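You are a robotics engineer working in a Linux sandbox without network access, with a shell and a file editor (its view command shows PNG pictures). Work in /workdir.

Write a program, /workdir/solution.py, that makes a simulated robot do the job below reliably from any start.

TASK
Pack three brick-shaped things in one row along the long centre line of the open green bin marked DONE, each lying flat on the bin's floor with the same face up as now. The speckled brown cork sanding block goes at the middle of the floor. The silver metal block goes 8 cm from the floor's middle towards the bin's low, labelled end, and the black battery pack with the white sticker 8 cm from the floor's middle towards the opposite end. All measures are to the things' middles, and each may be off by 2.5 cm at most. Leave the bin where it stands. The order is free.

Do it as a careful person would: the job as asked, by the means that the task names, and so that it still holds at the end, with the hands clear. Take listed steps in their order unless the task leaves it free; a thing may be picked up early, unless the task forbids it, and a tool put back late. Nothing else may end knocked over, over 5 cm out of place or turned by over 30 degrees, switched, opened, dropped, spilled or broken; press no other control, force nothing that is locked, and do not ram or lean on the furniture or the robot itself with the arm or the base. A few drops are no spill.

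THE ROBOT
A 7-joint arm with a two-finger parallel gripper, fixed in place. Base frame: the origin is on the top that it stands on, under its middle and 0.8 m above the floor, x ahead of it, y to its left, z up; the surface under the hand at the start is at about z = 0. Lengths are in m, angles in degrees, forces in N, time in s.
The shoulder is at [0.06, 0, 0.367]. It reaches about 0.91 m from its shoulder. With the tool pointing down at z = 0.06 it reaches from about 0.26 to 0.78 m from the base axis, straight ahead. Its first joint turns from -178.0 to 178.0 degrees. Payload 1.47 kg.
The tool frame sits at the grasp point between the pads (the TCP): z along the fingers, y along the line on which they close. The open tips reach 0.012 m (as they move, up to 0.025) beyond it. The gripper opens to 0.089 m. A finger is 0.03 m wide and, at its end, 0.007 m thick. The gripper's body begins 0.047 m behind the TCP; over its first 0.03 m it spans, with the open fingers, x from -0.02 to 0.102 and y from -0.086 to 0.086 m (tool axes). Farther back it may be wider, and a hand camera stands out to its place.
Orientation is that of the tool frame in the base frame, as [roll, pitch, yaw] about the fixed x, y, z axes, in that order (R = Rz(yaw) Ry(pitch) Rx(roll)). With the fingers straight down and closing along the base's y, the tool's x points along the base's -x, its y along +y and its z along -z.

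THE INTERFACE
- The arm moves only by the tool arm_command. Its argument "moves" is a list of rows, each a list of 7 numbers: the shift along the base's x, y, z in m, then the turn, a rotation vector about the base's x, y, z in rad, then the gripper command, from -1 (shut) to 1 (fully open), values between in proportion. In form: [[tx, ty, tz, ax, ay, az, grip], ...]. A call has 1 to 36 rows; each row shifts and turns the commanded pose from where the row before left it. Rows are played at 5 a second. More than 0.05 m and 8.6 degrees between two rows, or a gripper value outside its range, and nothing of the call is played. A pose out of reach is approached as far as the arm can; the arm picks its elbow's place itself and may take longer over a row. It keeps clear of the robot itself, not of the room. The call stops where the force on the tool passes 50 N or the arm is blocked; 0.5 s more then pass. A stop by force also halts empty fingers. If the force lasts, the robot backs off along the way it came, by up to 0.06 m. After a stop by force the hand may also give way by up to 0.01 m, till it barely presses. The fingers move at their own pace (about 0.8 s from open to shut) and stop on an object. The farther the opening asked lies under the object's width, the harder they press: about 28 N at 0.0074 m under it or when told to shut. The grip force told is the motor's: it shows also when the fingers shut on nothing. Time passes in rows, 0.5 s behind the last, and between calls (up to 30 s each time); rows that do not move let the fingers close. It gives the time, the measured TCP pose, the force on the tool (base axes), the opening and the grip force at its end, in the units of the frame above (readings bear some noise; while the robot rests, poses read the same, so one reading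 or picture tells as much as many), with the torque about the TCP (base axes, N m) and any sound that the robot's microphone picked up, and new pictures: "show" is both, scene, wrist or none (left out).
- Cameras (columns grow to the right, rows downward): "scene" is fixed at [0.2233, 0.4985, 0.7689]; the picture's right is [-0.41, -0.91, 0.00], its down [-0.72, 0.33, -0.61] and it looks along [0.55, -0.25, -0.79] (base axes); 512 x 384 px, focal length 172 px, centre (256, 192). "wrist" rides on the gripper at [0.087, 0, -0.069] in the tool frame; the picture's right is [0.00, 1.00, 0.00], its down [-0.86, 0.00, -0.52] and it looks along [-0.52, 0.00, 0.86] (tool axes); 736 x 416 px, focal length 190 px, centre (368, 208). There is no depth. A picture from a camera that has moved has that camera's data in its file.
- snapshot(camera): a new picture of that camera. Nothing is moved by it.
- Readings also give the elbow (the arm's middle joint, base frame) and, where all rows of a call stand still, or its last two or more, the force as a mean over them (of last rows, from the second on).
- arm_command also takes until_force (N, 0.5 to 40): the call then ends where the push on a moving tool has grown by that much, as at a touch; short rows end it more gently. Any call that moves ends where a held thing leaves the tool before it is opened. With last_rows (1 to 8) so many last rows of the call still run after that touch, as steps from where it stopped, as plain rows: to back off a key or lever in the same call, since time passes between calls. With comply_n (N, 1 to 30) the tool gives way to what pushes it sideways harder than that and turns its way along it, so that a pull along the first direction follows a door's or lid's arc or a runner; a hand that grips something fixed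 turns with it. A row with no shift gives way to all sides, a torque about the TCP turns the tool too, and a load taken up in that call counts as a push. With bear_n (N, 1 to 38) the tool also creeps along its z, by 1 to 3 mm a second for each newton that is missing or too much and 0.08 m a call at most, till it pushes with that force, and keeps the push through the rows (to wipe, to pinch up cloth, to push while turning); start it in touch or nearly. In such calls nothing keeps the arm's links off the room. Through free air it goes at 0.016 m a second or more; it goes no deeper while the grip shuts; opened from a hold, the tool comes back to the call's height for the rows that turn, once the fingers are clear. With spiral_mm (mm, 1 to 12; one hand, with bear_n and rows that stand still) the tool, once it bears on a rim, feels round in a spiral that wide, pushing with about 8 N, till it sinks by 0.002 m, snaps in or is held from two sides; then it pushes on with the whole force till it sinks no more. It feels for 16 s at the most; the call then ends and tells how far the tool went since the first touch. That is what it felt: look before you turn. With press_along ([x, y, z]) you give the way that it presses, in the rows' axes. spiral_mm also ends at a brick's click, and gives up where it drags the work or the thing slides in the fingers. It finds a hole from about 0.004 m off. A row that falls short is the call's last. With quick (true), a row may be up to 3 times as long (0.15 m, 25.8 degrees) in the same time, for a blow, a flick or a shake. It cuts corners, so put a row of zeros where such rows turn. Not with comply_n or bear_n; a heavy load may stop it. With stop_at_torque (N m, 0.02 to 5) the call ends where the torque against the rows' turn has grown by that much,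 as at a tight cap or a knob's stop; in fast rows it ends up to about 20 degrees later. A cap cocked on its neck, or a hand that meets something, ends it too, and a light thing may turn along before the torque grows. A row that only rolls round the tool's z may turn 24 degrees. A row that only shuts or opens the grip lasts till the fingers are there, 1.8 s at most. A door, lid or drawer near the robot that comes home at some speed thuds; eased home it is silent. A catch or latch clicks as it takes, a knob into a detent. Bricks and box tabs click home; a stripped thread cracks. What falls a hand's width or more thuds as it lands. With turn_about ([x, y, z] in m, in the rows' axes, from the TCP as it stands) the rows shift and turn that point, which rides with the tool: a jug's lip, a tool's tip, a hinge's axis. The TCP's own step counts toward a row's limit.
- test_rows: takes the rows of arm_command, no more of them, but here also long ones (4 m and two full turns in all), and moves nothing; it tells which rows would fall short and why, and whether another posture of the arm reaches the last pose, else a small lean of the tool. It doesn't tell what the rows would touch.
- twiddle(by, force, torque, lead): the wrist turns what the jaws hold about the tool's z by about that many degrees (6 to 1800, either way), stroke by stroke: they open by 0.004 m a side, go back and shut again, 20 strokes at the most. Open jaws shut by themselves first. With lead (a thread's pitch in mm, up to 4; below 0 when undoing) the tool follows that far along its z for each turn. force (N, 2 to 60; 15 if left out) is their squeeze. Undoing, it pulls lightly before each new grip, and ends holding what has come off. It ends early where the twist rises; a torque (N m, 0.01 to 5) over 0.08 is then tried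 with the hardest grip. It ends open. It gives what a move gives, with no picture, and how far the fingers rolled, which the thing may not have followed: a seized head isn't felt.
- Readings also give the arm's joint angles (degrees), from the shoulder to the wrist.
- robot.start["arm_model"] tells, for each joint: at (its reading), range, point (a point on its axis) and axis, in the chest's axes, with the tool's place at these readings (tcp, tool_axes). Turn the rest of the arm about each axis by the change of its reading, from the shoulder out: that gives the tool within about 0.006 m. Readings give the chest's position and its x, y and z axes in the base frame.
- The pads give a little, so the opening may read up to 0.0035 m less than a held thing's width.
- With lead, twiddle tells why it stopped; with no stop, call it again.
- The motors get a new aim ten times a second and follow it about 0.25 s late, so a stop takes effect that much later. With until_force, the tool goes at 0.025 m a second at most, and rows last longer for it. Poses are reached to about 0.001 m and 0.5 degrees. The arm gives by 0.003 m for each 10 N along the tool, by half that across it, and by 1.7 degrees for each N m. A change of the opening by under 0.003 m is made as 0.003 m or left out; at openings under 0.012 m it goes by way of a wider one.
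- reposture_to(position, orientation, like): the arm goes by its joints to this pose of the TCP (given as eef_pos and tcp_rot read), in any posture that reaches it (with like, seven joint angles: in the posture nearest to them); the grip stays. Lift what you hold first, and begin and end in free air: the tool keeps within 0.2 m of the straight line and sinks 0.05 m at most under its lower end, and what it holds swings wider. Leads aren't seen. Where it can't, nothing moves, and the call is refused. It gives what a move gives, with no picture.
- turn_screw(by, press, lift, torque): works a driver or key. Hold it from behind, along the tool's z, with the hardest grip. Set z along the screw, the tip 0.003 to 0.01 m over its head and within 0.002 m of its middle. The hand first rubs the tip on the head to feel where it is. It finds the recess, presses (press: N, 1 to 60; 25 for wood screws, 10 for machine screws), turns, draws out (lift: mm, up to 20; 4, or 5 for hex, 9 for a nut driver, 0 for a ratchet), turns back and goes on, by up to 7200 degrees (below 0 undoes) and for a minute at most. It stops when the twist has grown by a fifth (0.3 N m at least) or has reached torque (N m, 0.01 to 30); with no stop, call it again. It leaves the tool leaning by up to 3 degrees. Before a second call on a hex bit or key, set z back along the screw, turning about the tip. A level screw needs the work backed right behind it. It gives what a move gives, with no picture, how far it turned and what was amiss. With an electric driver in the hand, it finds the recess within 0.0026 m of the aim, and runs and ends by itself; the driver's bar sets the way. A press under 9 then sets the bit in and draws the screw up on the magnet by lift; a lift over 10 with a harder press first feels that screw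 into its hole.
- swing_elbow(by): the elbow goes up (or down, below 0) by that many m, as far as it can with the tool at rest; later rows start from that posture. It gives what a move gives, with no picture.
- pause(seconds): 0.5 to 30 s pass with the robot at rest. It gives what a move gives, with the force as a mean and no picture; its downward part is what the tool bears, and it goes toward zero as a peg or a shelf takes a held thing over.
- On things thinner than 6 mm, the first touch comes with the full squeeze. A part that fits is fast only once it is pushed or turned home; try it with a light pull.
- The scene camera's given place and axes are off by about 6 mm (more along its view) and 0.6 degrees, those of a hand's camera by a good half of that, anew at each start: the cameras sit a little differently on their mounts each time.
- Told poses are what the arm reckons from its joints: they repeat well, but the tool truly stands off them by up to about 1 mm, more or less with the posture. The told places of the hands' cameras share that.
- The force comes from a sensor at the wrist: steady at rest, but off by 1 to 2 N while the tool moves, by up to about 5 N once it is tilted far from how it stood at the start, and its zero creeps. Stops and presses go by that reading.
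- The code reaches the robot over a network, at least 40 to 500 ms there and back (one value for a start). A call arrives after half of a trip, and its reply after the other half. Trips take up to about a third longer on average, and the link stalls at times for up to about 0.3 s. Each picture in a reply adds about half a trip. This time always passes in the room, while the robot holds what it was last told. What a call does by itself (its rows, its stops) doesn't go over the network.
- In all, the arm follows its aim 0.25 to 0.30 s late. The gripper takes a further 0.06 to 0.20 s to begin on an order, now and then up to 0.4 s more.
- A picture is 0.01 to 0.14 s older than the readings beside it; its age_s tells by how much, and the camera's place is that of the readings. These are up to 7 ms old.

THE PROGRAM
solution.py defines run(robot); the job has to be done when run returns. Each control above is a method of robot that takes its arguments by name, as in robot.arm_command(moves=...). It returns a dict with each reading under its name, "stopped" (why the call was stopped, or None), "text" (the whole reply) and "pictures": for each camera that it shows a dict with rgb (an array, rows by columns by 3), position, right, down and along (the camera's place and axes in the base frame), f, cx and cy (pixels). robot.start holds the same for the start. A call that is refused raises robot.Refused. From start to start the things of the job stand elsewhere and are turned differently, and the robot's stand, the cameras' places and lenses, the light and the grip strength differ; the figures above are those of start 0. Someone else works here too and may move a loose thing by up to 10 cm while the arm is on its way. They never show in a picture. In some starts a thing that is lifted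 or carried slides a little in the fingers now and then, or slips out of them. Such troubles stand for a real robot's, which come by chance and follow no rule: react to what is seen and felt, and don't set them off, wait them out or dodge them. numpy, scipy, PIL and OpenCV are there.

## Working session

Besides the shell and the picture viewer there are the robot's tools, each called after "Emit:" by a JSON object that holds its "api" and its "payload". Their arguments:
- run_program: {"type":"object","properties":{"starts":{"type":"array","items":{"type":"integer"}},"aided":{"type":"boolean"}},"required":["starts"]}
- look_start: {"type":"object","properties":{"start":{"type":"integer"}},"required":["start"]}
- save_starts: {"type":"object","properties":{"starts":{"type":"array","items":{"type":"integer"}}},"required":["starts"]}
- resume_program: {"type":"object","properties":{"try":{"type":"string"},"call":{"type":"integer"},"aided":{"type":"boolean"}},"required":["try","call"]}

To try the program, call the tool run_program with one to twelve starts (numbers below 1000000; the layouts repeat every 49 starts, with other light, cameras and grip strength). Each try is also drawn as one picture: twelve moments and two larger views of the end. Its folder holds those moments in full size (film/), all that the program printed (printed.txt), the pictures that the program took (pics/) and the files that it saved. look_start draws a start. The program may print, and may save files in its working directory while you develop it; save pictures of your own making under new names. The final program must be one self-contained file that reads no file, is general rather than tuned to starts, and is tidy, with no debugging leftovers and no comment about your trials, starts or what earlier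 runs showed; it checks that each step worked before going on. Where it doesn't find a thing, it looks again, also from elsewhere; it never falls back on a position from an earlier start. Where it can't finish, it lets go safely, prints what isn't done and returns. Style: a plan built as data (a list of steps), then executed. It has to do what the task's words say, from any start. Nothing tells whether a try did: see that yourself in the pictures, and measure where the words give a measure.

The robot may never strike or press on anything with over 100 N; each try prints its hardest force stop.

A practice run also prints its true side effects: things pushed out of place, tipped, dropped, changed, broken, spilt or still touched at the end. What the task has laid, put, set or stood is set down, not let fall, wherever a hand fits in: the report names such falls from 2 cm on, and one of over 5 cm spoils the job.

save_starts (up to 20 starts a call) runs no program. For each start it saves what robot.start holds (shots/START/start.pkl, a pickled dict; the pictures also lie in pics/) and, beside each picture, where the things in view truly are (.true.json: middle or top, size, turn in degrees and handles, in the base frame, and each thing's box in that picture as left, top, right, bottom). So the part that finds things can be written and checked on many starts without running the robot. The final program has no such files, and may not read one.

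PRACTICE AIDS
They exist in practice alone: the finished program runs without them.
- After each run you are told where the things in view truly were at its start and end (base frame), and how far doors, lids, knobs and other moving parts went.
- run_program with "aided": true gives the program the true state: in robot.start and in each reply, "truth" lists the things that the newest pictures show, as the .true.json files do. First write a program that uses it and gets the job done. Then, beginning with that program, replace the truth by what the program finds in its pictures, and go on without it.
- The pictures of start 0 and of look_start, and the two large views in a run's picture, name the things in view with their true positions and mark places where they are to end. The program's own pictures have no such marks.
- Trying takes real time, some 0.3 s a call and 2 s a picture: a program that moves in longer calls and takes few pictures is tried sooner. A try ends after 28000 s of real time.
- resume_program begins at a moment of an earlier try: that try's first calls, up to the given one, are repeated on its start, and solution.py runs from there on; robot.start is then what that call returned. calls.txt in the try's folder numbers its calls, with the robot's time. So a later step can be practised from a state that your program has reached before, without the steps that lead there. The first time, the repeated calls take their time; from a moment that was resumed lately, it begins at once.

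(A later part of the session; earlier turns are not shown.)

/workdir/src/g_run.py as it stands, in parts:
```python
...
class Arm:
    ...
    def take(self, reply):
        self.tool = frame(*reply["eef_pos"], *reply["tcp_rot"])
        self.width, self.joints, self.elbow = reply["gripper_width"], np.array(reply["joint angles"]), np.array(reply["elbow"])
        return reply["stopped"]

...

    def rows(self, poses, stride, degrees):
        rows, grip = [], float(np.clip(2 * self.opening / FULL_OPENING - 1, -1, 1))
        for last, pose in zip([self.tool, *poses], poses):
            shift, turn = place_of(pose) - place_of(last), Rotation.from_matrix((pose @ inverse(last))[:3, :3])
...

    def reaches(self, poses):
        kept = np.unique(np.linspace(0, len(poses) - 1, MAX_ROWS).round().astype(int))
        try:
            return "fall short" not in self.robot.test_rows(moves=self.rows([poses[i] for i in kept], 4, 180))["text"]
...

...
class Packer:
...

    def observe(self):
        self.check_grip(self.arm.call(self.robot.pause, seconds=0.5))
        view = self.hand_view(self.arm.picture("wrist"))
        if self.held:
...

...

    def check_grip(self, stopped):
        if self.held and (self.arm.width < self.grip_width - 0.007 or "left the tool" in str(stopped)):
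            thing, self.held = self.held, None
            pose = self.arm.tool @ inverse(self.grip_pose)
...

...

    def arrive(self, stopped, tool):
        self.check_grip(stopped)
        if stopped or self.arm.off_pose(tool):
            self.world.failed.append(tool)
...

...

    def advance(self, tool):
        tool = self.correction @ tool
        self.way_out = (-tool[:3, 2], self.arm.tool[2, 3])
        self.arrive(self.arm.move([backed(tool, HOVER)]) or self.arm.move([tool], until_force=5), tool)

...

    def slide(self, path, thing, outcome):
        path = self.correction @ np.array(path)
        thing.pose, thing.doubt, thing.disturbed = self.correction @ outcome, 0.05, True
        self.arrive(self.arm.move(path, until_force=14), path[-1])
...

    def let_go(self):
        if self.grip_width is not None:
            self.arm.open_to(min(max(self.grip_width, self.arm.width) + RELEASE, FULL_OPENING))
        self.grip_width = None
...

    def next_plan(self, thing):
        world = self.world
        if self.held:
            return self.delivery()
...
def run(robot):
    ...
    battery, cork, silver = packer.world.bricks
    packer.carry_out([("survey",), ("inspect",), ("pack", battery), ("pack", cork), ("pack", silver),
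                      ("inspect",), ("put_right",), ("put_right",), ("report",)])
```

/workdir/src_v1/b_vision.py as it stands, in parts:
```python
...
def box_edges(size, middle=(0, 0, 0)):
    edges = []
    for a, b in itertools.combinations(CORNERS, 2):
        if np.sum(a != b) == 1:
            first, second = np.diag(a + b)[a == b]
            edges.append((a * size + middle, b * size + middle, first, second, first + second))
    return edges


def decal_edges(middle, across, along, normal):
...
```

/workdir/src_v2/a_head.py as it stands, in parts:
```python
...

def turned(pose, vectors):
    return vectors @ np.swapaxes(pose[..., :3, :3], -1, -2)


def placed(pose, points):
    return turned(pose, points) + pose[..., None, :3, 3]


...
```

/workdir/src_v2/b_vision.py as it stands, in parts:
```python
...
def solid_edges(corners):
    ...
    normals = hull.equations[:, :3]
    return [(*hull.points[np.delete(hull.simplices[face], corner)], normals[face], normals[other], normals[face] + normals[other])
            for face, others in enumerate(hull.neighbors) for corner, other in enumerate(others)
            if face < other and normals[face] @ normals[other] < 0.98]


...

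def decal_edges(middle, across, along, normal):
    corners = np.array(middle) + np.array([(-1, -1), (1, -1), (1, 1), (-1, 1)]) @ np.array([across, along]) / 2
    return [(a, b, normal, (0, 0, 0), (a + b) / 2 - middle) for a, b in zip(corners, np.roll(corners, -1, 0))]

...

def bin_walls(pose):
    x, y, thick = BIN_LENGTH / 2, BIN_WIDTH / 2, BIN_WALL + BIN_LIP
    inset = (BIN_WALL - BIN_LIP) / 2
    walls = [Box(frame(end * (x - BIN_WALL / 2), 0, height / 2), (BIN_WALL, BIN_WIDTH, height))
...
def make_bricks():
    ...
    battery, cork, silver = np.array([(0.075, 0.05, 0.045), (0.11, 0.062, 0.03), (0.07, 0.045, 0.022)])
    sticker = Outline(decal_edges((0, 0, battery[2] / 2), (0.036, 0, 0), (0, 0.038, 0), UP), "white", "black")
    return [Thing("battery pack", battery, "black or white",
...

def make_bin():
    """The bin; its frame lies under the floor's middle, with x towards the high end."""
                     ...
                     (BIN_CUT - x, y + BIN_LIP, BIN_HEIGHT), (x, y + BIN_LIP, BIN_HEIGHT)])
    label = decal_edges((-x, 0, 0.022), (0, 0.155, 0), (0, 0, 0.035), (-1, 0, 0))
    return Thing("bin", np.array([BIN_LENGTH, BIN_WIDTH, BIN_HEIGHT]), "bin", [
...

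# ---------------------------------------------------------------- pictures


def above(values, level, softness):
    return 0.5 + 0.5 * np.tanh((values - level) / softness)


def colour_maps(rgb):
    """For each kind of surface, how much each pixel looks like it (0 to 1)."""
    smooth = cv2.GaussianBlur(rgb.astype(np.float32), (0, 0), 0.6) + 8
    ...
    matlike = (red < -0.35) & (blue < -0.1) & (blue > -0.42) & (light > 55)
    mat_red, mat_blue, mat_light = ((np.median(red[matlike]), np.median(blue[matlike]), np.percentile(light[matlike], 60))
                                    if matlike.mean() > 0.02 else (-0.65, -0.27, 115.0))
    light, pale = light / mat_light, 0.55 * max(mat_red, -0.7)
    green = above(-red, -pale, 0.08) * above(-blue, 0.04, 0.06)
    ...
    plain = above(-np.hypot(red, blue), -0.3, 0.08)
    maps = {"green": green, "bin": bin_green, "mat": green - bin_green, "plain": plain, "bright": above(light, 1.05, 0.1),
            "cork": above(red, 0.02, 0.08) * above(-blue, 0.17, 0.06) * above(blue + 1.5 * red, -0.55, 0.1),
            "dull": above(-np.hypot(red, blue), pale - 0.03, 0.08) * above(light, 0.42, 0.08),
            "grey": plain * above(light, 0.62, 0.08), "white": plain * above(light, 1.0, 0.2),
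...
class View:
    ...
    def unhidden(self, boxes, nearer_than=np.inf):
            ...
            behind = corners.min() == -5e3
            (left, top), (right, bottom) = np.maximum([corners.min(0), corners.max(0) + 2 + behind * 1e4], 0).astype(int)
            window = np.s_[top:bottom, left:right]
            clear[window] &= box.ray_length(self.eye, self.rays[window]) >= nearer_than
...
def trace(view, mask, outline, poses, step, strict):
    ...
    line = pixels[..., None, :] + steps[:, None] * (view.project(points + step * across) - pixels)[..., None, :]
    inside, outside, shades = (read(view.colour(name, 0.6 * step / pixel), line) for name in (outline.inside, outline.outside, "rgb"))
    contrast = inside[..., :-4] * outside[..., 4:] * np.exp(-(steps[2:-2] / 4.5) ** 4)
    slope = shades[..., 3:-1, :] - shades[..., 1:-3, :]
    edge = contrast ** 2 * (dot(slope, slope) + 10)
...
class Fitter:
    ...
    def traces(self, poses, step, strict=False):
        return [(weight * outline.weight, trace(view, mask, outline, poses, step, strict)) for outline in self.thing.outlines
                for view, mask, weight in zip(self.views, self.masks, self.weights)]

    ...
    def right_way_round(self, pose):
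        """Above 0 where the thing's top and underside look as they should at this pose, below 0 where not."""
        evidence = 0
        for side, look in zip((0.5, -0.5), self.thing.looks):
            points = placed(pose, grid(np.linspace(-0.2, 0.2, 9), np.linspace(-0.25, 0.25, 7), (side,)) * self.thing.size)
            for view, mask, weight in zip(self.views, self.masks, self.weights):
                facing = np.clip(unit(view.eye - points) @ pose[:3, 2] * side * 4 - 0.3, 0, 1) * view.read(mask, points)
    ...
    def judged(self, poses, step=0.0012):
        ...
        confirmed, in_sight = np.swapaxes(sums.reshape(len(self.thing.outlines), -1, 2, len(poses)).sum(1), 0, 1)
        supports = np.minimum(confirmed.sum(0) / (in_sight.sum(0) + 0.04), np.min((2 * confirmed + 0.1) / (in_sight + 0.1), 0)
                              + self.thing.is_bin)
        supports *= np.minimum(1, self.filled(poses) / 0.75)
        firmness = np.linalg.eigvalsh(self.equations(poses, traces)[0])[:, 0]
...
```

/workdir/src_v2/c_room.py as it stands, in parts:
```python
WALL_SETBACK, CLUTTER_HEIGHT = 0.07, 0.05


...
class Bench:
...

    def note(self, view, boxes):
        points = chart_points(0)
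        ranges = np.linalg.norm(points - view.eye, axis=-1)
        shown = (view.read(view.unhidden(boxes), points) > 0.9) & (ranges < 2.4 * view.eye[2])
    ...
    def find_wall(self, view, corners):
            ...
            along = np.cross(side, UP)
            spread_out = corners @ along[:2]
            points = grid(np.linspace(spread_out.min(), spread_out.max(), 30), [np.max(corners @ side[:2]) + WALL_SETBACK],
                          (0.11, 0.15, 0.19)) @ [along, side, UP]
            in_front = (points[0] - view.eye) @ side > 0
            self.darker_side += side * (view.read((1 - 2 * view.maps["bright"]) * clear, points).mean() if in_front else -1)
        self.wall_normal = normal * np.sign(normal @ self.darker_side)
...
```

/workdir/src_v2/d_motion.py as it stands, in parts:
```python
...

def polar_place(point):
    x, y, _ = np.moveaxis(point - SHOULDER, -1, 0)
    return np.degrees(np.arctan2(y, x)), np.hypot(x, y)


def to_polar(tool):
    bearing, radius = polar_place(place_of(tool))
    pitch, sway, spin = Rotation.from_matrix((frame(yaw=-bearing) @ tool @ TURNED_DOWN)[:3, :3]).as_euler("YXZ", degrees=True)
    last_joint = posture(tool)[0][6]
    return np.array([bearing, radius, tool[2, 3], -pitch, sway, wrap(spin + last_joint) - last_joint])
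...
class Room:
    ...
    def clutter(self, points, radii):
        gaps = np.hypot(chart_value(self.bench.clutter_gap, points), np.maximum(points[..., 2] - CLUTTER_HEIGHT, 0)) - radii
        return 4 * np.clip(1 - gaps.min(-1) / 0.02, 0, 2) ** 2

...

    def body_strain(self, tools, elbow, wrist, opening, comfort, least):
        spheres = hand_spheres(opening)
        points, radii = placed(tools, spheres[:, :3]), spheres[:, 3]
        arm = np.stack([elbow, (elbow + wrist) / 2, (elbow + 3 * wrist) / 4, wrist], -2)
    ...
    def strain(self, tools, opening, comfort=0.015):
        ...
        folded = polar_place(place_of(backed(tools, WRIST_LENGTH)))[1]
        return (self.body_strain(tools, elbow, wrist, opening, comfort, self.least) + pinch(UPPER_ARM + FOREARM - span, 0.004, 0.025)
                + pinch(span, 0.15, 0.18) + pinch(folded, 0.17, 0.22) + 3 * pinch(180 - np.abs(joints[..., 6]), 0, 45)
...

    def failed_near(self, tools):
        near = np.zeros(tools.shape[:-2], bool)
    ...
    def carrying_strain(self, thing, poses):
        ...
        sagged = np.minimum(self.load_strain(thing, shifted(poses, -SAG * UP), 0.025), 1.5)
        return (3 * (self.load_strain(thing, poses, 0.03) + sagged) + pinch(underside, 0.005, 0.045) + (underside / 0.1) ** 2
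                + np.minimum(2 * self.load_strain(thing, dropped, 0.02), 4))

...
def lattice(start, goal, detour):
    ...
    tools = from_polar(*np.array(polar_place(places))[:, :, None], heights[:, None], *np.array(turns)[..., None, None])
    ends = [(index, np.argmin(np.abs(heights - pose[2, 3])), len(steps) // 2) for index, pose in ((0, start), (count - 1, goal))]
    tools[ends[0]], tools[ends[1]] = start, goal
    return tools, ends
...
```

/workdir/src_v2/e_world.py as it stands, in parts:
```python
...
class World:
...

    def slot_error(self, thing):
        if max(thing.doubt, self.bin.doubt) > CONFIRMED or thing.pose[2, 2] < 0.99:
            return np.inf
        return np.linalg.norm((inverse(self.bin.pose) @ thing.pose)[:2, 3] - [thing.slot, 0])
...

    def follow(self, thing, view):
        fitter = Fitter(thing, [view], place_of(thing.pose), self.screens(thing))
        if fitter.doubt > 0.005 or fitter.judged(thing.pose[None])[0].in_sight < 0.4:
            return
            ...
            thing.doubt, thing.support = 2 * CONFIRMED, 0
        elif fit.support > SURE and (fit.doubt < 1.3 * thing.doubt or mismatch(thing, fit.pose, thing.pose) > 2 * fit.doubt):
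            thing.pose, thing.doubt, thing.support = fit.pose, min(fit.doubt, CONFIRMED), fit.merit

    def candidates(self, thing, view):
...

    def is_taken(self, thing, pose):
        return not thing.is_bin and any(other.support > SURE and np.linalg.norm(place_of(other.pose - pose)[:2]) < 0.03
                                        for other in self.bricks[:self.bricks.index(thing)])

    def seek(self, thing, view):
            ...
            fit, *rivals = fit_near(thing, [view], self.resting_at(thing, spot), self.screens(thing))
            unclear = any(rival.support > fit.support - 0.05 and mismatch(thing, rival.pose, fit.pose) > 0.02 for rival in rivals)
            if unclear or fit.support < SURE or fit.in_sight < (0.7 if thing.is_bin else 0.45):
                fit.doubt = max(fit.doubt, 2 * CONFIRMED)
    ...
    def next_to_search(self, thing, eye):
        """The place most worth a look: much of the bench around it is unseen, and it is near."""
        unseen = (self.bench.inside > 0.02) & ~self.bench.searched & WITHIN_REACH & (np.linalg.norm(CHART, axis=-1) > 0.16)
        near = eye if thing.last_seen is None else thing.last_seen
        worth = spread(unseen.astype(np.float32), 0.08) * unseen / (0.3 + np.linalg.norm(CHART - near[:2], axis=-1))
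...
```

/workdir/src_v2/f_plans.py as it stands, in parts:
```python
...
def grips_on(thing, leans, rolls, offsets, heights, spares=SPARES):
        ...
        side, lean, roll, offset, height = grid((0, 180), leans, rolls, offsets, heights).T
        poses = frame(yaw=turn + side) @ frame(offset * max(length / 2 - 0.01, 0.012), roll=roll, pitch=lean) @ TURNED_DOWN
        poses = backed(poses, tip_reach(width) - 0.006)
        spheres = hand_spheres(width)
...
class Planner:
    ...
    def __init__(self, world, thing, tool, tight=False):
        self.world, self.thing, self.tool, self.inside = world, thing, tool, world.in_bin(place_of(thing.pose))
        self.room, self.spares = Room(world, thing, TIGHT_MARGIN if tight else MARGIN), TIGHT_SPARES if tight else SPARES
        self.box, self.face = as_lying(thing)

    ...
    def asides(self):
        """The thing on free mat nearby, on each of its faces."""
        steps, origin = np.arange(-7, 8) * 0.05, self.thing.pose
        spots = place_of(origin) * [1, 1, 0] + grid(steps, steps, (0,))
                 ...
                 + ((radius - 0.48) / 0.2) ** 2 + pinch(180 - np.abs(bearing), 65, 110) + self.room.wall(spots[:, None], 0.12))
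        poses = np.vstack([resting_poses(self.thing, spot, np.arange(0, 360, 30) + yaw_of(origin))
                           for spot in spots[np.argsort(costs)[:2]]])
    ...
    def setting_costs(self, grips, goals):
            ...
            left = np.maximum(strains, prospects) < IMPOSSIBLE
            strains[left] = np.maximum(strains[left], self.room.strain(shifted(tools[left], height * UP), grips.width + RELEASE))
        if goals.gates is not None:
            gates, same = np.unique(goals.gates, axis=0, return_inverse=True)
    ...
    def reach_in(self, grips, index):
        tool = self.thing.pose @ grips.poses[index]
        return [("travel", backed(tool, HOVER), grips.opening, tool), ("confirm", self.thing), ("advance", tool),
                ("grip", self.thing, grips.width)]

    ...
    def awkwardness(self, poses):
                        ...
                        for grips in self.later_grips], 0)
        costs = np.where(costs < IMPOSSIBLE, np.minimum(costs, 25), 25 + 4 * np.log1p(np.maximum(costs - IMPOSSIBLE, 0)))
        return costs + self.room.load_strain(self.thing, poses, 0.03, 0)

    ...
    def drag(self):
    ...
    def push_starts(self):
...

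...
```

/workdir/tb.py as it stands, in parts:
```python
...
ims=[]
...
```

```bash
cd /workdir && python - <<'E'
from ed import *
sub('src/b_vision.py',
('''    return [(*hull.points[np.delete(hull.simplices[face], corner)], normals[face], normals[other], normals[face] + normals[other])
            for face, others in enumerate(hull.neighbors) for corner, other in enumerate(others)
            if face < other and normals[face] @ normals[other] < 0.98]
''','''    edges = []
    for face, others in enumerate(hull.neighbors):
        for corner, other in enumerate(others):
            if face < other and normals[face] @ normals[other] < 0.98:
                start, end = hull.points[np.delete(hull.simplices[face], corner)]
                edges.append((start, end, normals[face], normals[other], normals[face] + normals[other]))
    return edges
'''),
('''def decal_edges(middle, across, along, normal):
''','''def decal_edges(middle, across, along, normal):
    """The edges of a flat rectangle, such as a label."""
'''),
('''def bin_walls(pose):
''','''def bin_walls(pose):
    """The bin's walls as boxes; its long sides slope down to the low end."""
'''),
(between('src/b_vision.py','''    sticker = Outline(''','''def make_bin'''),
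'''    battery_outlines = [
        Outline(solid_edges(bevelled(battery, 0.006, 0.006)), "black", "not black"),
        Outline(decal_edges((0, 0, battery[2] / 2), (0.036, 0, 0), (0, 0.038, 0), UP), "white", "black")]
    cork_outline = Outline(solid_edges(bevelled(cork, 0.003, 0.002)), "cork", "not cork")
    silver_outline = Outline(solid_edges(CORNERS * silver), "dull", "green")
    return [Thing("battery pack", battery, "black or white", battery_outlines, 0.08, ("white", "black")),
            Thing("cork sanding block", cork, "cork", [cork_outline], 0.0, ("speckled", "smooth")),
            Thing("silver block", silver, "grey", [silver_outline], -0.08)]


'''),
(between('src/b_vision.py','''    label = decal_edges(''','''# ---------------------------------------------------------------- pictures'''),
'''    body = Outline(solid_edges(np.vstack([side, side * [1, -1, 1]])), "bin", "not bin")
    label = Outline(decal_edges((-x, 0, 0.022), (0, 0.155, 0), (0, 0, 0.035), (-1, 0, 0)), "dull", "green", 0.3)
    return Thing("bin", np.array([BIN_LENGTH, BIN_WIDTH, BIN_HEIGHT]), "bin", [body, label])


'''),
('''def above(values, level, softness):
''','''def above(values, level, softness):
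    """A soft step from 0 to 1 at the level."""
'''),
('''    """For each kind of surface, how much each pixel looks like it (0 to 1)."""''','''    """For each kind of surface, how much each pixel looks like it (0 to 1); the mat serves as colour reference."""'''),
('''    mat_red, mat_blue, mat_light = ((np.median(red[matlike]), np.median(blue[matlike]), np.percentile(light[matlike], 60))
                                    if matlike.mean() > 0.02 else (-0.65, -0.27, 115.0))
''','''    mat_red, mat_blue, mat_light = -0.65, -0.27, 115.0
    if matlike.mean() > 0.02:
        mat_red, mat_blue = np.median(red[matlike]), np.median(blue[matlike])
        mat_light = np.percentile(light[matlike], 60)
'''),
('''    maps = {"green": green, "bin": bin_green, "mat": green - bin_green, "plain": plain, "bright": above(light, 1.05, 0.1),
''','''    maps = {"green": green, "bin": bin_green, "mat": green - bin_green,
            "plain": plain, "bright": above(light, 1.05, 0.1),
'''),
('''            (left, top), (right, bottom) = np.maximum([corners.min(0), corners.max(0) + 2 + behind * 1e4], 0).astype(int)
''','''            left, top = np.maximum(corners.min(0), 0).astype(int)
            right, bottom = np.maximum(corners.max(0) + 2 + behind * 1e4, 0).astype(int)
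'''),
('''    inside, outside, shades = (read(view.colour(name, 0.6 * step / pixel), line) for name in (outline.inside, outline.outside, "rgb"))
''','''    inside, outside, shades = (read(view.colour(name, 0.6 * step / pixel), line)
                               for name in (outline.inside, outline.outside, "rgb"))
'''),
('''        return [(weight * outline.weight, trace(view, mask, outline, poses, step, strict)) for outline in self.thing.outlines
                for view''','''        return [(weight * outline.weight, trace(view, mask, outline, poses, step, strict))
                for outline in self.thing.outlines for view'''),
('''        evidence = 0
        for side, look in zip((0.5, -0.5), self.thing.looks):
            points = placed(pose, grid(np.linspace(-0.2, 0.2, 9), np.linspace(-0.25, 0.25, 7), (side,)) * self.thing.size)
''','''        evidence, patch = 0, (np.linspace(-0.2, 0.2, 9), np.linspace(-0.25, 0.25, 7))
        for side, look in zip((0.5, -0.5), self.thing.looks):
            points = placed(pose, grid(*patch, (side,)) * self.thing.size)
'''),
('''        supports = np.minimum(confirmed.sum(0) / (in_sight.sum(0) + 0.04), np.min((2 * confirmed + 0.1) / (in_sight + 0.1), 0)
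                              + self.thing.is_bin)
''','''        supports = confirmed.sum(0) / (in_sight.sum(0) + 0.04)
        if not self.thing.is_bin:  # each of a brick's outlines has to show
            supports = np.minimum(supports, np.min((2 * confirmed + 0.1) / (in_sight + 0.1), 0))
'''))
sub('src/c_room.py',
('''WALL_SETBACK, CLUTTER_HEIGHT = 0.07, 0.05
''','''WALL_SETBACK = 0.07  # from the mat's edge to the wall
CLUTTER_HEIGHT = 0.05
'''),
('''            spread_out = corners @ along[:2]
            points = grid(np.linspace(spread_out.min(), spread_out.max(), 30), [np.max(corners @ side[:2]) + WALL_SETBACK],
                          (0.11, 0.15, 0.19)) @ [along, side, UP]
''','''            ends, offset = corners @ along[:2], np.max(corners @ side[:2]) + WALL_SETBACK
            points = grid(np.linspace(ends.min(), ends.max(), 30), [offset], (0.11, 0.15, 0.19)) @ [along, side, UP]
            darkness = view.read((1 - 2 * view.maps["bright"]) * clear, points).mean()
'''),
('''side * (view.read((1 - 2 * view.maps["bright"]) * clear, points).mean() if in_front else -1)''','''side * (darkness if in_front else -1)'''),
('''    def note(self, view, boxes):
''','''    def note(self, view, boxes):
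        """Charts the mat that the view shows past the boxes."""
'''))
sub('src/d_motion.py',
('''    pitch, sway, spin = Rotation.from_matrix((frame(yaw=-bearing) @ tool @ TURNED_DOWN)[:3, :3]).as_euler("YXZ", degrees=True)
''','''    turn = Rotation.from_matrix((frame(yaw=-bearing) @ tool @ TURNED_DOWN)[:3, :3])
    pitch, sway, spin = turn.as_euler("YXZ", degrees=True)
'''),
('''def polar_place(point):
''','''def polar_place(point):
    """The bearing and the distance of a point from the shoulder's axis."""
'''),
('''def to_polar(tool):
''','''def to_polar(tool):
    """The arguments of from_polar for this pose, with the spin in the turn that the last joint has."""
'''),
('''        gaps = np.hypot(chart_value(self.bench.clutter_gap, points), np.maximum(points[..., 2] - CLUTTER_HEIGHT, 0)) - radii
''','''        over = np.maximum(points[..., 2] - CLUTTER_HEIGHT, 0)
        gaps = np.hypot(chart_value(self.bench.clutter_gap, points), over) - radii
'''),
('''    def body_strain(self, tools, elbow, wrist, opening, comfort, least):
''','''    def body_strain(self, tools, elbow, wrist, opening, comfort, least):
        """The cost of how near the hand and the forearm come to anything."""
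'''),
(between('src/d_motion.py','''        return (self.body_strain(tools, elbow, wrist, opening, comfort, self.least)''','''    def failed_near'''),
'''        reach = pinch(UPPER_ARM + FOREARM - span, 0.004, 0.025) + pinch(span, 0.15, 0.18) + pinch(folded, 0.17, 0.22)
        limits = 2 * pinch(180 - np.abs(joints[..., 0]), 3, 70) + 3 * pinch(180 - np.abs(joints[..., 6]), 0, 45)
        return (self.body_strain(tools, elbow, wrist, opening, comfort, self.least) + reach + limits
                + IMPOSSIBLE * self.failed_near(tools))

'''),
('''        return (3 * (self.load_strain(thing, poses, 0.03) + sagged) + pinch(underside, 0.005, 0.045) + (underside / 0.1) ** 2
                + np.minimum''','''        return (3 * (self.load_strain(thing, poses, 0.03) + sagged) + pinch(underside, 0.005, 0.045)
                + (underside / 0.1) ** 2 + np.minimum'''),
('''len(steps) // 2) for index, pose in ((0, start), (count - 1, goal))]''','''len(steps) // 2)
            for index, pose in ((0, start), (count - 1, goal))]'''))
sub('src/e_world.py',
('''        elif fit.support > SURE and (fit.doubt < 1.3 * thing.doubt or mismatch(thing, fit.pose, thing.pose) > 2 * fit.doubt):
''','''        elif fit.support > SURE and (fit.doubt < 1.3 * thing.doubt
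                                     or mismatch(thing, fit.pose, thing.pose) > 2 * fit.doubt):
'''),
('''    def follow(self, thing, view):
''','''    def follow(self, thing, view):
        """Checks a known pose against a near view: refines it, or casts doubt on it."""
'''),
('''    def is_taken(self, thing, pose):
''','''    def is_taken(self, thing, pose):
        """Whether a thing that is easier to tell already lies at this pose."""
'''),
('''    def slot_error(self, thing):
''','''    def slot_error(self, thing):
        """How far the thing is from its place; infinite unless it is seen well, flat and the right way up."""
'''),
(''' > 0.02 for rival in rivals)''',''' > 0.02
                          for rival in rivals)'''),
('''        unseen = (self.bench.inside > 0.02) & ~self.bench.searched & WITHIN_REACH & (np.linalg.norm(CHART, axis=-1) > 0.16)
''','''        beside_stand = np.linalg.norm(CHART, axis=-1) > 0.16
        unseen = (self.bench.inside > 0.02) & ~self.bench.searched & WITHIN_REACH & beside_stand
'''))
sub('src/f_plans.py',
('''        poses = frame(yaw=turn + side) @ frame(offset * max(length / 2 - 0.01, 0.012), roll=roll, pitch=lean) @ TURNED_DOWN
''','''        along = offset * max(length / 2 - 0.01, 0.012)
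        poses = frame(yaw=turn + side) @ frame(along, roll=roll, pitch=lean) @ TURNED_DOWN
'''),
('''        self.room, self.spares = Room(world, thing, TIGHT_MARGIN if tight else MARGIN), TIGHT_SPARES if tight else SPARES
''','''        self.room = Room(world, thing, TIGHT_MARGIN if tight else MARGIN)
        self.spares = TIGHT_SPARES if tight else SPARES
'''),
(between('src/f_plans.py','''        steps, origin = np.arange(-7, 8)''','''        poses = np.vstack([resting_poses'''),
'''        steps, origin, bench = np.arange(-7, 8) * 0.05, self.thing.pose, self.world.bench
        spots = place_of(origin) * [1, 1, 0] + grid(steps, steps, (0,))
        room = np.minimum.reduce([self.room.gap(spots[:, None] + 0.03 * UP, 0), chart_value(bench.inside, spots),
                                  chart_value(bench.clutter_gap, spots)])
        bearing, radius = polar_place(spots)
        costs = (pinch(room, 0.06, 0.14) + IMPOSSIBLE * self.world.in_bin(spots) + self.room.wall(spots[:, None], 0.12)
                 + np.linalg.norm(spots - place_of(origin), axis=1)
                 + ((radius - 0.48) / 0.2) ** 2 + pinch(180 - np.abs(bearing), 65, 110))
'''),
('''            strains[left] = np.maximum(strains[left], self.room.strain(shifted(tools[left], height * UP), grips.width + RELEASE))
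''','''            strain = self.room.strain(shifted(tools[left], height * UP), grips.width + RELEASE)
            strains[left] = np.maximum(strains[left], strain)
'''),
('''        costs = np.where(costs < IMPOSSIBLE, np.minimum(costs, 25), 25 + 4 * np.log1p(np.maximum(costs - IMPOSSIBLE, 0)))
''','''        costs = np.minimum(costs, 25) + 4 * np.log1p(np.maximum(costs - IMPOSSIBLE, 0))
'''),
('''        heading, distance, turn = grid(np.radians(range(0, 360, 30)), (0.04, 0.09, 0.15), (-60, -30, 0, 30, 60)).T[..., None]
''','''        headings = np.radians(range(0, 360, 30))
        heading, distance, turn = grid(headings, (0.04, 0.09, 0.15), (-60, -30, 0, 30, 60)).T[..., None]
'''),
('''grid(range(4), (-0.8, -0.4, 0, 0.4, 0.8), (0.011, 0.016, 0.023, 0.034), (0.005, 0.014),
                                                    (-45''','''grid(
            range(4), (-0.8, -0.4, 0, 0.4, 0.8), (0.011, 0.016, 0.023, 0.034), (0.005, 0.014),
            (-45'''),
('''                ("travel", backed(tools[best], HOVER), 0.0, tools[best]), ("confirm", self.thing), ("advance", tools[best]),
                ("slide", [ends[best], shifted(ends[best], -2 * shift[best])], self.thing, poses[best]), ("let_go",)]))''',
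'''                ("travel", backed(tools[best], HOVER), 0.0, tools[best]),
                ("confirm", self.thing),
                ("advance", tools[best]),
                ("slide", [ends[best], shifted(ends[best], -2 * shift[best])], self.thing, poses[best]),
                ("let_go",)]))'''),
('''        tool = self.thing.pose @ grips.poses[index]
        return [("travel", backed(tool, HOVER), grips.opening, tool), ("confirm", self.thing), ("advance", tool),
                ("grip", self.thing, grips.width)]''','''        """The steps that take hold of the thing with one of the grips."""
        tool = self.thing.pose @ grips.poses[index]
        return [("travel", backed(tool, HOVER), grips.opening, tool),
                ("confirm", self.thing),
                ("advance", tool),
                ("grip", self.thing, grips.width)]'''))
sub('src/g_run.py',
('''        self.width, self.joints, self.elbow = reply["gripper_width"], np.array(reply["joint angles"]), np.array(reply["elbow"])
''','''        self.width = reply["gripper_width"]
        self.joints, self.elbow = np.array(reply["joint angles"]), np.array(reply["elbow"])
'''),
('''    def rows(self, poses, stride, degrees):
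''','''    def rows(self, poses, stride, degrees):
        """The rows that lead through the poses, none longer than the stride or the angle."""
'''),
('''    def reaches(self, poses):
''','''    def reaches(self, poses):
        """Asks the robot whether it could go through these poses."""
'''),
('''    def observe(self):
''','''    def observe(self):
        """Lets the hand come to rest, and takes in its camera's picture."""
'''),
('''    def check_grip(self, stopped):
''','''    def check_grip(self, stopped):
        """Notices a held thing that has left the fingers; it is then expected under the hand."""
'''),
('''    def arrive(self, stopped, tool):
''','''    def arrive(self, stopped, tool):
        """Checks that a move has ended at this pose, with the load still in the hand."""
'''),
('''    def advance(self, tool):
''','''    def advance(self, tool):
        """Goes in along the tool's axis, slowly and only till it touches anything."""
'''),
('''    def slide(self, path, thing, outcome):
''','''    def slide(self, path, thing, outcome):
        """Drags or pushes the thing along the path, towards the expected outcome."""
'''),
('''    def let_go(self):
''','''    def let_go(self):
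        """Opens the fingers just enough, and takes the hand away."""
'''),
('''    def next_plan(self, thing):
''','''    def next_plan(self, thing):
        """The next steps for the thing, planned from a fresh look unless it is in the hand."""
'''),
('''    packer.carry_out([("survey",), ("inspect",), ("pack", battery), ("pack", cork), ("pack", silver),
                      ("inspect",), ("put_right",), ("put_right",), ("report",)])''','''    plan = [
        ("survey",),
        ("inspect",),
        ("pack", battery),
        ("pack", cork),
        ("pack", silver),
        ("inspect",),
        ("put_right",),
        ("put_right",),
        ("report",),
    ]
    packer.carry_out(plan)'''))
sub('src/a_head.py',
('''def turned(pose, vectors):
''','''def turned(pose, vectors):
    """Directions given in the pose's axes, in base axes."""
'''),
('''def placed(pose, points):
''','''def placed(pose, points):
    """Points given in the pose's frame, in the base frame."""
'''))
E
./build.sh ""; awk 'length>120{print FNR": "$0}' solution.py; python - <<'E'
import ast,re,collections
s=open('/workdir/solution.py').read();t=ast.parse(s)
names=collections.Counter(re.findall(r'[A-Za-z_]\w*',s))
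defs=[n.name for n in ast.walk(t) if isinstance(n,(ast.FunctionDef,ast.ClassDef))]+[n.id for n in ast.walk(t) if isinstance(n,ast.Name) and isinstance(n.ctx,ast.Store)]+[n.attr for n in ast.walk(t) if isinstance(n,ast.Attribute) and isinstance(n.ctx,ast.Store)]
print([d for d in set(defs) if names[d]==1])
for f in ast.walk(t):
    if isinstance(f,ast.FunctionDef):
        st={n.id for n in ast.walk(f) if isinstance(n,ast.Name) and isinstance(n.ctx,ast.Store)}|{a.arg for a in f.args.args}
        ld={n.id for n in ast.walk(f) if isinstance(n,ast.Name) and isinstance(n.ctx,ast.Load)}
        if st-ld-{'_','self'}: print(f.name,st-ld)
E
grep -n "start\b\|trial\|run 0" solution.py | grep "#\|\"\"\""
```

```text
1731 solution.py
['__post_init__', 'run']
148:    edges: list  # per edge: start, end, the two face normals, the outward direction
796:            if self.world.in_bin(place_of(start)):  # straight up is a way out, however tight
837:    """The index of the cheapest chain of neighbouring cells from start to goal."""
```

Emit:
{"api": "run_program", "payload": {"starts": [150,151,152,153,154,155,156,157,158,159,160,162]}}

```text
start 150: the program ran to its end; ended at 149 s after 90 calls; force stops 0; side effects: none; picture: runs/026_start150/film.png
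truly, at the start (base frame, m): sanding block middle [0.328, 0.081, 0.015], turned -90.0 degrees; riveted parts bin top [0.517, -0.024, 0.004], turned -86.0 degrees; hinge block middle [0.223, -0.158, 0.011], turned 180.0 degrees; battery pack middle [0.558, -0.275, 0.023], turned 132.0 degrees; parts bin middle [0.517, -0.024, 0.045], turned -86.0 degrees; air cell middle [0.43, 0.198, 0.017]; air cell middle [0.63, 0.198, 0.017]; air cell middle [0.23, 0.198, 0.017]; upholstery bench first drawer middle [0.33, -0.213, -0.124], slid to 0.011 (shut 0.0, open 0.331)
truly, at the end (base frame, m): sanding block middle [0.512, -0.024, 0.019], turned -86.0 degrees; riveted parts bin top [0.517, -0.024, 0.004], turned -86.0 degrees; hinge block middle [0.432, -0.03, 0.015], turned -86.0 degrees; battery pack middle [0.601, -0.016, 0.027], turned -176.0 degrees; parts bin middle [0.517, -0.024, 0.045], turned -86.0 degrees; air cell middle [0.43, 0.198, 0.017]; air cell middle [0.63, 0.198, 0.017]; air cell middle [0.23, 0.198, 0.017]; upholstery bench first drawer middle [0.33, -0.213, -0.124], slid to 0.011 (shut 0.0, open 0.331)
truly, parts that move: upholstery bench first drawer slides from 0 (shut) to 331 (open) mm: 11 at the start, 11 to 11 on the way, 11 at the end
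All three things lie in their places in the bin.

start 151: the program ran to its end; ended at 178 s after 115 calls; force stops 0; side effects: none; picture: runs/026_start151/film.png
truly, at the start (base frame, m): sanding block middle [0.258, -0.12, 0.015], turned -135.0 degrees; riveted parts bin top [0.509, -0.448, 0.004], turned -168.0 degrees; hinge block middle [0.095, -0.255, 0.011], turned 135.0 degrees; battery pack middle [0.252, -0.593, 0.023], turned -177.0 degrees; parts bin middle [0.509, -0.448, 0.045], turned -168.0 degrees
truly, at the end (base frame, m): sanding block middle [0.506, -0.441, 0.019], turned -167.0 degrees; riveted parts bin top [0.509, -0.448, 0.004], turned -168.0 degrees; hinge block middle [0.489, -0.365, 0.015], turned -168.0 degrees; battery pack middle [0.525, -0.53, 0.027], turned -78.0 degrees; parts bin middle [0.509, -0.448, 0.045], turned -168.0 degrees; air cell middle [0.656, -0.234, 0.017]; air cell middle [0.515, -0.093, 0.017]; neck pad middle [0.834, -0.368, 0.025]
truly, parts that move: upholstery bench first drawer slides from 0 (shut) to 331 (open) mm: 11 at the start, 11 to 11 on the way, 11 at the end
Packing the cork sanding block: the cork sanding block isn't where it was; planning anew.
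All three things lie in their places in the bin.

start 152: the program ran to its end; ended at 899 s after 524 calls; force stops 1, the hardest at 50 N; side effects: none; picture: runs/026_start152/film.png
truly, at the start (base frame, m): sanding block middle [0.787, 0.09, 0.015], turned 90.0 degrees; riveted parts bin top [0.392, 0.075, 0.004], turned 109.0 degrees; hinge block middle [0.673, 0.241, 0.011], turned 0.0 degrees; battery pack middle [0.007, 0.272, 0.023], turned 126.0 degrees
truly, at the end (base frame, m): sanding block middle [0.39, 0.075, 0.019], turned 108.0 degrees; riveted parts bin top [0.392, 0.075, 0.004], turned 109.0 degrees; hinge block middle [0.471, 0.1, 0.015], turned -72.0 degrees; battery pack middle [-0.032, 0.184, 0.023], turned 125.0 degrees; parts bin middle [0.392, 0.075, 0.045], turned 109.0 degrees; air cell middle [0.37, -0.198, 0.017]; air cell middle [0.57, -0.198, 0.017]; upholstery bench first drawer middle [0.47, 0.213, -0.124], slid to 0.011 (shut 0.0, open 0.331); air cell middle [0.171, -0.198, 0.017]
truly, parts that move: upholstery bench first drawer slides from 0 (shut) to 331 (open) mm: 11 at the start, 11 to 11 on the way, 11 at the end; upholstery bench second drawer slides from 0 (shut) to 331 (open) mm: 0 at the start, 0 to 0 on the way, 0 at the end
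 a look: there is no way to that pose.
Going for a look: there is no way to that pose.
Going for a look: there is no way to that pose.
Going for a look: there is no way to that pose.
Going for a look: there is no way to that pose.
Going for a look: there is no way to that pose.
Going for a look: there is no way to that pose.
Going for a look: there is no way to that pose.
Going for a look: there is no way to that pose.
Going for a look: there is no way to that pose.
Going for a look: there is no way to that pose.
Going for a look: there is no way to that pose.
Going for a look: there is no way to that pose.
Going for a look: there is no way to that pose.
Going for a look: there is no way to that pose.
Going for a look: there is no way to that pose.
Going for a look: there is no way to that pose.
Going for a look: there is no way to that pose.
Going for a look: there is no way to that pose.
Going for a look: there is no way to that pose.
Going for a look: there is no way to that pose.
Going for a look: there is no way to that pose.
Going for a look: there is no way to that pose.
Going for a look: there is no way to that pose.
Going for a look: there is no way to that pose.
Going for a look: there is no way to that pose.
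Going for a look: there is no way to that pose.
Going for a look: there is no way to that pose.
Going for a look: there is no way to that pose.
Going for a look: there is no way to that pose.
Going for a look: there is no way to that pose.
Going for a look: there is no way to that pose.
Going for a look: there is no way to that pose.
Going for a look: there is no way to that pose.
Going for a look: the arm had to change its posture.
Going for a look: there is no way to that pose.
Going for a look: there is no way to that pose.
Going for a look: there is no way to that pose.
Going for a look: there is no way to that pose.
Going for a look: there is no way to that pose.
Going for a look: there is no way to that pose.
Going for a look: there is no way to that pose.
Going for a look: there is no way to that pose.
Going for a look: there is no way to that pose.
Going for a look: there is no way to that pose.
Going for a look: there is no way to that pose.
Going for a look: there is no way to that pose.
Going for a look: there is no way to that pose.
Going for a look: there is no way to that pose.
Going for a look: there is no way to that pose.
Packing the battery pack: the battery pack wasn't found.
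Not done: the battery pack isn't in its place.

start 153: the program ran to its end; ended at 207 s after 128 calls; force stops 0; side effects: none; picture: runs/026_start153/film.png
truly, at the start (base frame, m): sanding block middle [0.835, -0.001, 0.015], turned 90.0 degrees; riveted parts bin top [0.422, 0.198, 0.004], turned -20.0 degrees; hinge block middle [0.796, 0.211, 0.011], turned 0.0 degrees; battery pack middle [0.228, 0.297, 0.023], turned 100.0 degrees; air cell middle [0.52, -0.198, 0.017]; air cell middle [0.321, -0.198, 0.017]; air cell middle [0.72, -0.198, 0.017]
truly, at the end (base frame, m): sanding block middle [0.421, 0.192, 0.019], turned 160.0 degrees; riveted parts bin top [0.422, 0.198, 0.004], turned -20.0 degrees; hinge block middle [0.393, 0.117, 0.015], turned -20.0 degrees; battery pack middle [0.451, 0.279, 0.027], turned 69.0 degrees; parts bin middle [0.422, 0.198, 0.045], turned -20.0 degrees; upholstery bench first drawer middle [0.62, 0.213, -0.124], slid to 0.011 (shut 0.0, open 0.331)
truly, parts that move: upholstery bench first drawer slides from 0 (shut) to 331 (open) mm: 11 at the start, 11 to 11 on the way, 11 at the end
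Packing the cork sanding block: stopped in row 2: the force on the tool changed by as much as was asked; planning anew.
All three things lie in their places in the bin.

start 154: the program ran to its end; ended at 183 s after 126 calls; force stops 0; side effects: none; picture: runs/026_start154/film.png
truly, at the start (base frame, m): sanding block middle [0.257, -0.004, 0.015], turned -135.0 degrees; riveted parts bin top [0.251, -0.342, 0.004], turned -93.0 degrees; hinge block middle [0.03, -0.204, 0.011], turned 135.0 degrees; battery pack middle [0.566, -0.535, 0.023], turned 36.0 degrees; air cell middle [0.585, -0.022, 0.017]; air cell middle [0.444, 0.119, 0.017]; air cell middle [0.727, -0.163, 0.017]
truly, at the end (base frame, m): sanding block middle [0.248, -0.342, 0.019], turned 87.0 degrees; riveted parts bin top [0.251, -0.342, 0.004], turned -93.0 degrees; hinge block middle [0.166, -0.338, 0.015], turned 88.0 degrees; battery pack middle [0.337, -0.346, 0.027], turned -3.0 degrees; parts bin middle [0.251, -0.342, 0.045], turned -93.0 degrees; upholstery bench first drawer middle [0.224, -0.242, -0.124], slid to 0.011 (shut 0.0, open 0.331)
truly, parts that move: upholstery bench first drawer slides from 0 (shut) to 331 (open) mm: 11 at the start, 11 to 11 on the way, 11 at the end
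Packing the battery pack: the battery pack slipped out of the fingers; planning anew.
All three things lie in their places in the bin.

start 155: the program ran to its end; ended at 148 s after 95 calls; force stops 0; side effects: none; picture: runs/026_start155/film.png
truly, at the start (base frame, m): sanding block middle [0.774, 0.1, 0.015], turned 90.0 degrees; riveted parts bin top [0.371, 0.257, 0.004], turned -168.0 degrees; hinge block middle [0.594, 0.192, 0.011], turned 0.0 degrees; battery pack middle [0.083, 0.336, 0.023], turned -46.0 degrees; parts bin middle [0.371, 0.257, 0.045], turned -168.0 degrees; air cell middle [0.37, -0.198, 0.017]; air cell middle [0.57, -0.198, 0.017]; upholstery bench first drawer middle [0.47, 0.213, -0.124], slid to 0.011 (shut 0.0, open 0.331)
truly, at the end (base frame, m): sanding block middle [0.369, 0.257, 0.019], turned 12.0 degrees; riveted parts bin top [0.371, 0.257, 0.004], turned -168.0 degrees; hinge block middle [0.355, 0.335, 0.015], turned 12.0 degrees; battery pack middle [0.39, 0.171, 0.027], turned -78.0 degrees; parts bin middle [0.371, 0.257, 0.045], turned -168.0 degrees; upholstery bench first drawer middle [0.47, 0.213, -0.124], slid to 0.011 (shut 0.0, open 0.331)
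truly, parts that move: upholstery bench first drawer slides from 0 (shut) to 331 (open) mm: 11 at the start, 11 to 11 on the way, 11 at the end
All three things lie in their places in the bin.

start 156: the program ran to its end; ended at 393 s after 289 calls; force stops 0; side effects: none; picture: runs/026_start156/film.png
truly, at the start (base frame, m): sanding block middle [0.547, -0.512, 0.015], turned 45.0 degrees; riveted parts bin top [0.369, -0.209, 0.004], turned -118.0 degrees; hinge block middle [0.597, -0.391, 0.011], turned -45.0 degrees; battery pack middle [0.294, 0.161, 0.023], turned -89.0 degrees; parts bin middle [0.369, -0.209, 0.045], turned -118.0 degrees; upholstery bench first drawer middle [0.483, -0.182, -0.124], slid to 0.011 (shut 0.0, open 0.331)
truly, at the end (base frame, m): sanding block middle [0.366, -0.206, 0.019], turned 62.0 degrees; riveted parts bin top [0.369, -0.209, 0.004], turned -118.0 degrees; hinge block middle [0.295, -0.17, 0.015], turned -118.0 degrees; battery pack middle [0.441, -0.246, 0.027], turned -27.0 degrees; parts bin middle [0.369, -0.209, 0.045], turned -118.0 degrees; air cell middle [0.122, -0.402, 0.017]; upholstery bench first drawer middle [0.483, -0.182, -0.124], slid to 0.011 (shut 0.0, open 0.331); air cell middle [0.263, -0.543, 0.017]; air cell middle [-0.02, -0.261, 0.017]
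truly, parts that move: upholstery bench first drawer slides from 0 (shut) to 331 (open) mm: 11 at the start, 11 to 11 on the way, 11 at the end
Packing the cork sanding block: the cork sanding block slipped out of the fingers; planning anew.
Packing the silver block: the silver block slipped out of the fingers; planning anew.
Packing the silver block: the silver block slipped out of the fingers; planning anew.
Packing the silver block: the silver block slipped out of the fingers; planning anew.
Packing the silver block: the silver block slipped out of the fingers; planning anew.
Packing the silver block: the silver block slipped out of the fingers; planning anew.
Packing the silver block: the silver block slipped out of the fingers; planning anew.
All three things lie in their places in the bin.

start 157: the program ran to its end; ended at 230 s after 149 calls; force stops 0; side effects: none; picture: runs/026_start157/film.png
truly, at the start (base frame, m): sanding block middle [0.834, -0.074, 0.015], turned 90.0 degrees; riveted parts bin top [0.276, 0.014, 0.004], turned -175.0 degrees; battery pack middle [0.393, 0.239, 0.023], turned 119.0 degrees; parts bin middle [0.276, 0.014, 0.045], turned -175.0 degrees
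truly, at the end (base frame, m): sanding block middle [0.278, 0.019, 0.019], turned -176.0 degrees; riveted parts bin top [0.276, 0.014, 0.004], turned -175.0 degrees; hinge block middle [0.268, 0.098, 0.015], turned -175.0 degrees; battery pack middle [0.283, -0.068, 0.027], turned 95.0 degrees; parts bin middle [0.276, 0.014, 0.045], turned -175.0 degrees; air cell middle [0.271, -0.298, 0.017]; air cell middle [0.47, -0.298, 0.017]
truly, parts that move: upholstery bench first drawer slides from 0 (shut) to 331 (open) mm: 11 at the start, 11 to 11 on the way, 11 at the end
All three things lie in their places in the bin.

start 158: the program ran to its end; ended at 216 s after 129 calls; force stops 0; side effects: none; picture: runs/026_start158/film.png
truly, at the start (base frame, m): sanding block middle [0.069, -0.181, 0.015], turned -45.0 degrees; riveted parts bin top [0.354, 0.26, 0.004], turned 12.0 degrees; hinge block middle [0.347, -0.12, 0.011], turned -135.0 degrees; battery pack middle [0.547, 0.127, 0.023], turned -6.0 degrees; air cell middle [0.093, 0.373, 0.017]; air cell middle [0.234, 0.515, 0.017]; parts bin middle [0.354, 0.26, 0.045], turned 12.0 degrees
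truly, at the end (base frame, m): sanding block middle [0.357, 0.254, 0.019], turned 12.0 degrees; riveted parts bin top [0.354, 0.26, 0.004], turned 12.0 degrees; hinge block middle [0.372, 0.175, 0.015], turned -168.0 degrees; battery pack middle [0.339, 0.34, 0.027], turned -78.0 degrees; parts bin middle [0.354, 0.26, 0.045], turned 12.0 degrees
truly, parts that move: upholstery bench first drawer slides from 0 (shut) to 331 (open) mm: 11 at the start, 11 to 11 on the way, 11 at the end
All three things lie in their places in the bin.

start 159: the program ran to its end; ended at 421 s after 291 calls; force stops 0; side effects: none; picture: runs/026_start159/film.png
truly, at the start (base frame, m): sanding block middle [0.097, -0.212, 0.015], turned -90.0 degrees; riveted parts bin top [0.411, -0.123, 0.004], turned -87.0 degrees; hinge block middle [0.138, -0.335, 0.011], turned 180.0 degrees; battery pack middle [0.77, -0.186, 0.023], turned -37.0 degrees; parts bin middle [0.411, -0.123, 0.045], turned -87.0 degrees; air cell middle [0.43, 0.198, 0.017]; upholstery bench first drawer middle [0.33, -0.213, -0.124], slid to 0.011 (shut 0.0, open 0.331); air cell middle [0.63, 0.198, 0.017]
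truly, at the end (base frame, m): sanding block middle [0.405, -0.126, 0.019], turned -87.0 degrees; riveted parts bin top [0.411, -0.123, 0.004], turned -87.0 degrees; hinge block middle [0.327, -0.129, 0.015], turned -86.0 degrees; battery pack middle [0.492, -0.119, 0.027], turned -177.0 degrees; parts bin middle [0.411, -0.123, 0.045], turned -87.0 degrees; upholstery bench first drawer middle [0.33, -0.213, -0.124], slid to 0.011 (shut 0.0, open 0.331); air cell middle [0.43, 0.198, 0.017]; air cell middle [0.23, 0.198, 0.017]
truly, parts that move: upholstery bench first drawer slides from 0 (shut) to 331 (open) mm: 11 at the start, 11 to 11 on the way, 11 at the end; upholstery bench second drawer slides from 0 (shut) to 331 (open) mm: 0 at the start, 0 to 0 on the way, 0 at the end
Packing the battery pack: the battery pack slipped out of the fingers; planning anew.
Packing the battery pack: the battery pack didn't come to rest where it should; planning anew.
Packing the battery pack: the battery pack slipped out of the fingers; planning anew.
Packing the cork sanding block: the cork sanding block didn't come to rest where it should; planning anew.
Packing the cork sanding block: the cork sanding block slipped out of the fingers; planning anew.
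Packing the cork sanding block: the cork sanding block slipped out of the fingers; planning anew.
Packing the silver block: the silver block slipped out of the fingers; planning anew.
All three things lie in their places in the bin.

start 160: the program ran to its end; ended at 292 s after 196 calls; force stops 0; side effects: none; picture: runs/026_start160/film.png
truly, at the start (base frame, m): sanding block middle [0.613, -0.314, 0.015], turned 45.0 degrees; riveted parts bin top [0.334, -0.329, 0.004], turned 140.0 degrees; hinge block middle [0.572, -0.169, 0.011], turned -45.0 degrees; battery pack middle [0.288, 0.061, 0.023], turned -27.0 degrees; parts bin middle [0.334, -0.329, 0.045], turned 140.0 degrees; air cell middle [0.263, -0.543, 0.017]; air cell middle [0.122, -0.402, 0.017]
truly, at the end (base frame, m): sanding block middle [0.333, -0.329, 0.019], turned 140.0 degrees; riveted parts bin top [0.334, -0.329, 0.004], turned 140.0 degrees; hinge block middle [0.389, -0.265, 0.015], turned -40.0 degrees; battery pack middle [0.277, -0.396, 0.027], turned 50.0 degrees; parts bin middle [0.334, -0.329, 0.045], turned 140.0 degrees; air cell middle [0.122, -0.402, 0.017]; air cell middle [-0.02, -0.261, 0.017]; air cell middle [0.263, -0.543, 0.017]
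truly, parts that move: upholstery bench first drawer slides from 0 (shut) to 331 (open) mm: 11 at the start, 11 to 11 on the way, 11 at the end
Packing the cork sanding block: the cork sanding block slipped out of the fingers; planning anew.
Packing the cork sanding block: the cork sanding block slipped out of the fingers; planning anew.
All three things lie in their places in the bin.

start 162: the program ran to its end; ended at 236 s after 143 calls; force stops 0; side effects: none; picture: runs/026_start162/film.png
truly, at the start (base frame, m): sanding block middle [0.133, -0.8, 0.015], turned 0.0 degrees; riveted parts bin top [0.22, -0.401, 0.004], turned -174.0 degrees; hinge block middle [0.39, -0.78, 0.011], turned -90.0 degrees; battery pack middle [0.173, -0.082, 0.023], turned 9.0 degrees; parts bin middle [0.22, -0.401, 0.045], turned -174.0 degrees; air cell middle [-0.148, -0.42, 0.017]; air cell middle [-0.148, -0.62, 0.017]; air cell middle [-0.148, -0.22, 0.017]
truly, at the end (base frame, m): sanding block middle [0.222, -0.395, 0.019], turned 6.0 degrees; riveted parts bin top [0.22, -0.401, 0.004], turned -174.0 degrees; hinge block middle [0.21, -0.316, 0.015], turned 6.0 degrees; battery pack middle [0.231, -0.489, 0.027], turned 96.0 degrees; parts bin middle [0.22, -0.401, 0.045], turned -174.0 degrees; upholstery bench first drawer middle [0.263, -0.52, -0.124], slid to 0.011 (shut 0.0, open 0.331); air cell middle [-0.148, -0.42, 0.017]
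truly, parts that move: upholstery bench first drawer slides from 0 (shut) to 331 (open) mm: 11 at the start, 11 to 11 on the way, 11 at the end
All three things lie in their places in the bin.
```

```bash
cd /workdir && uniq -c runs/026_start152/printed.txt | cut -c1-200 | head -50; head -60 runs/026_start152/calls.txt | cut -c1-200
```

```text
      1 Packing the battery pack: the battery pack isn't where it was; planning anew.
     22 Going for a look: there is no way to that pose.
      1 Going for a look: the arm had to change its posture.
      2 Going for a look: there is no way to that pose.
      1 Going for a look: it found no way there.
      1 Going for a look: there is no way to that pose.
      1 Going for a look: it found no way there.
      1 Going for a look: the arm had to change its posture.
      9 Going for a look: there is no way to that pose.
      1 Going for a look: the arm had to change its posture.
      7 Going for a look: there is no way to that pose.
      1 Packing the battery pack: the battery pack wasn't found.
     57 Going for a look: there is no way to that pose.
      1 Packing the battery pack: the battery pack wasn't found.
     52 Going for a look: there is no way to that pose.
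      1 Going for a look: the arm had to change its posture.
     15 Going for a look: there is no way to that pose.
      1 Packing the battery pack: the battery pack wasn't found.
      1 Not done: the battery pack isn't in its place.
1 1.8 s test_rows
2 5.8 s arm_command
3 6.9 s pause
4 7.1 s snapshot
5 8.8 s test_rows
6 11.9 s arm_command
7 12.1 s test_rows
8 15.8 s arm_command
9 16.9 s pause
10 17.1 s snapshot
11 18.4 s test_rows
12 21.6 s arm_command
13 21.8 s test_rows
14 26.1 s arm_command
15 27.3 s pause
16 27.5 s snapshot
17 32.5 s reposture_to
18 32.6 s test_rows
19 33.8 s arm_command
20 34.9 s pause
21 35.1 s snapshot
22 36.2 s snapshot
23 37.5 s test_rows
24 39.8 s arm_command
25 40.0 s test_rows
26 42.3 s arm_command
27 43.5 s pause
28 43.6 s snapshot
29 44.2 s snapshot
30 48.4 s reposture_to
31 48.6 s test_rows
32 50.5 s arm_command
33 51.6 s pause
34 51.8 s snapshot
35 52.3 s snapshot
36 56.2 s test_rows
37 59.9 s arm_command
38 60.1 s test_rows
39 63.8 s arm_command
40 64.9 s swing_elbow
41 65.1 s test_rows
42 69.0 s arm_command
43 70.3 s swing_elbow
44 70.5 s test_rows
45 73.8 s arm_command
46 74.8 s swing_elbow
47 75.0 s test_rows
48 78.5 s arm_command
49 79.5 s swing_elbow
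50 79.7 s test_rows
51 84.8 s arm_command
52 86.0 s pause
53 86.2 s snapshot
54 86.6 s snapshot
55 89.9 s swing_elbow
56 90.1 s test_rows
57 93.2 s swing_elbow
58 93.3 s test_rows
59 93.5 s snapshot
60 99.6 s snapshot
```

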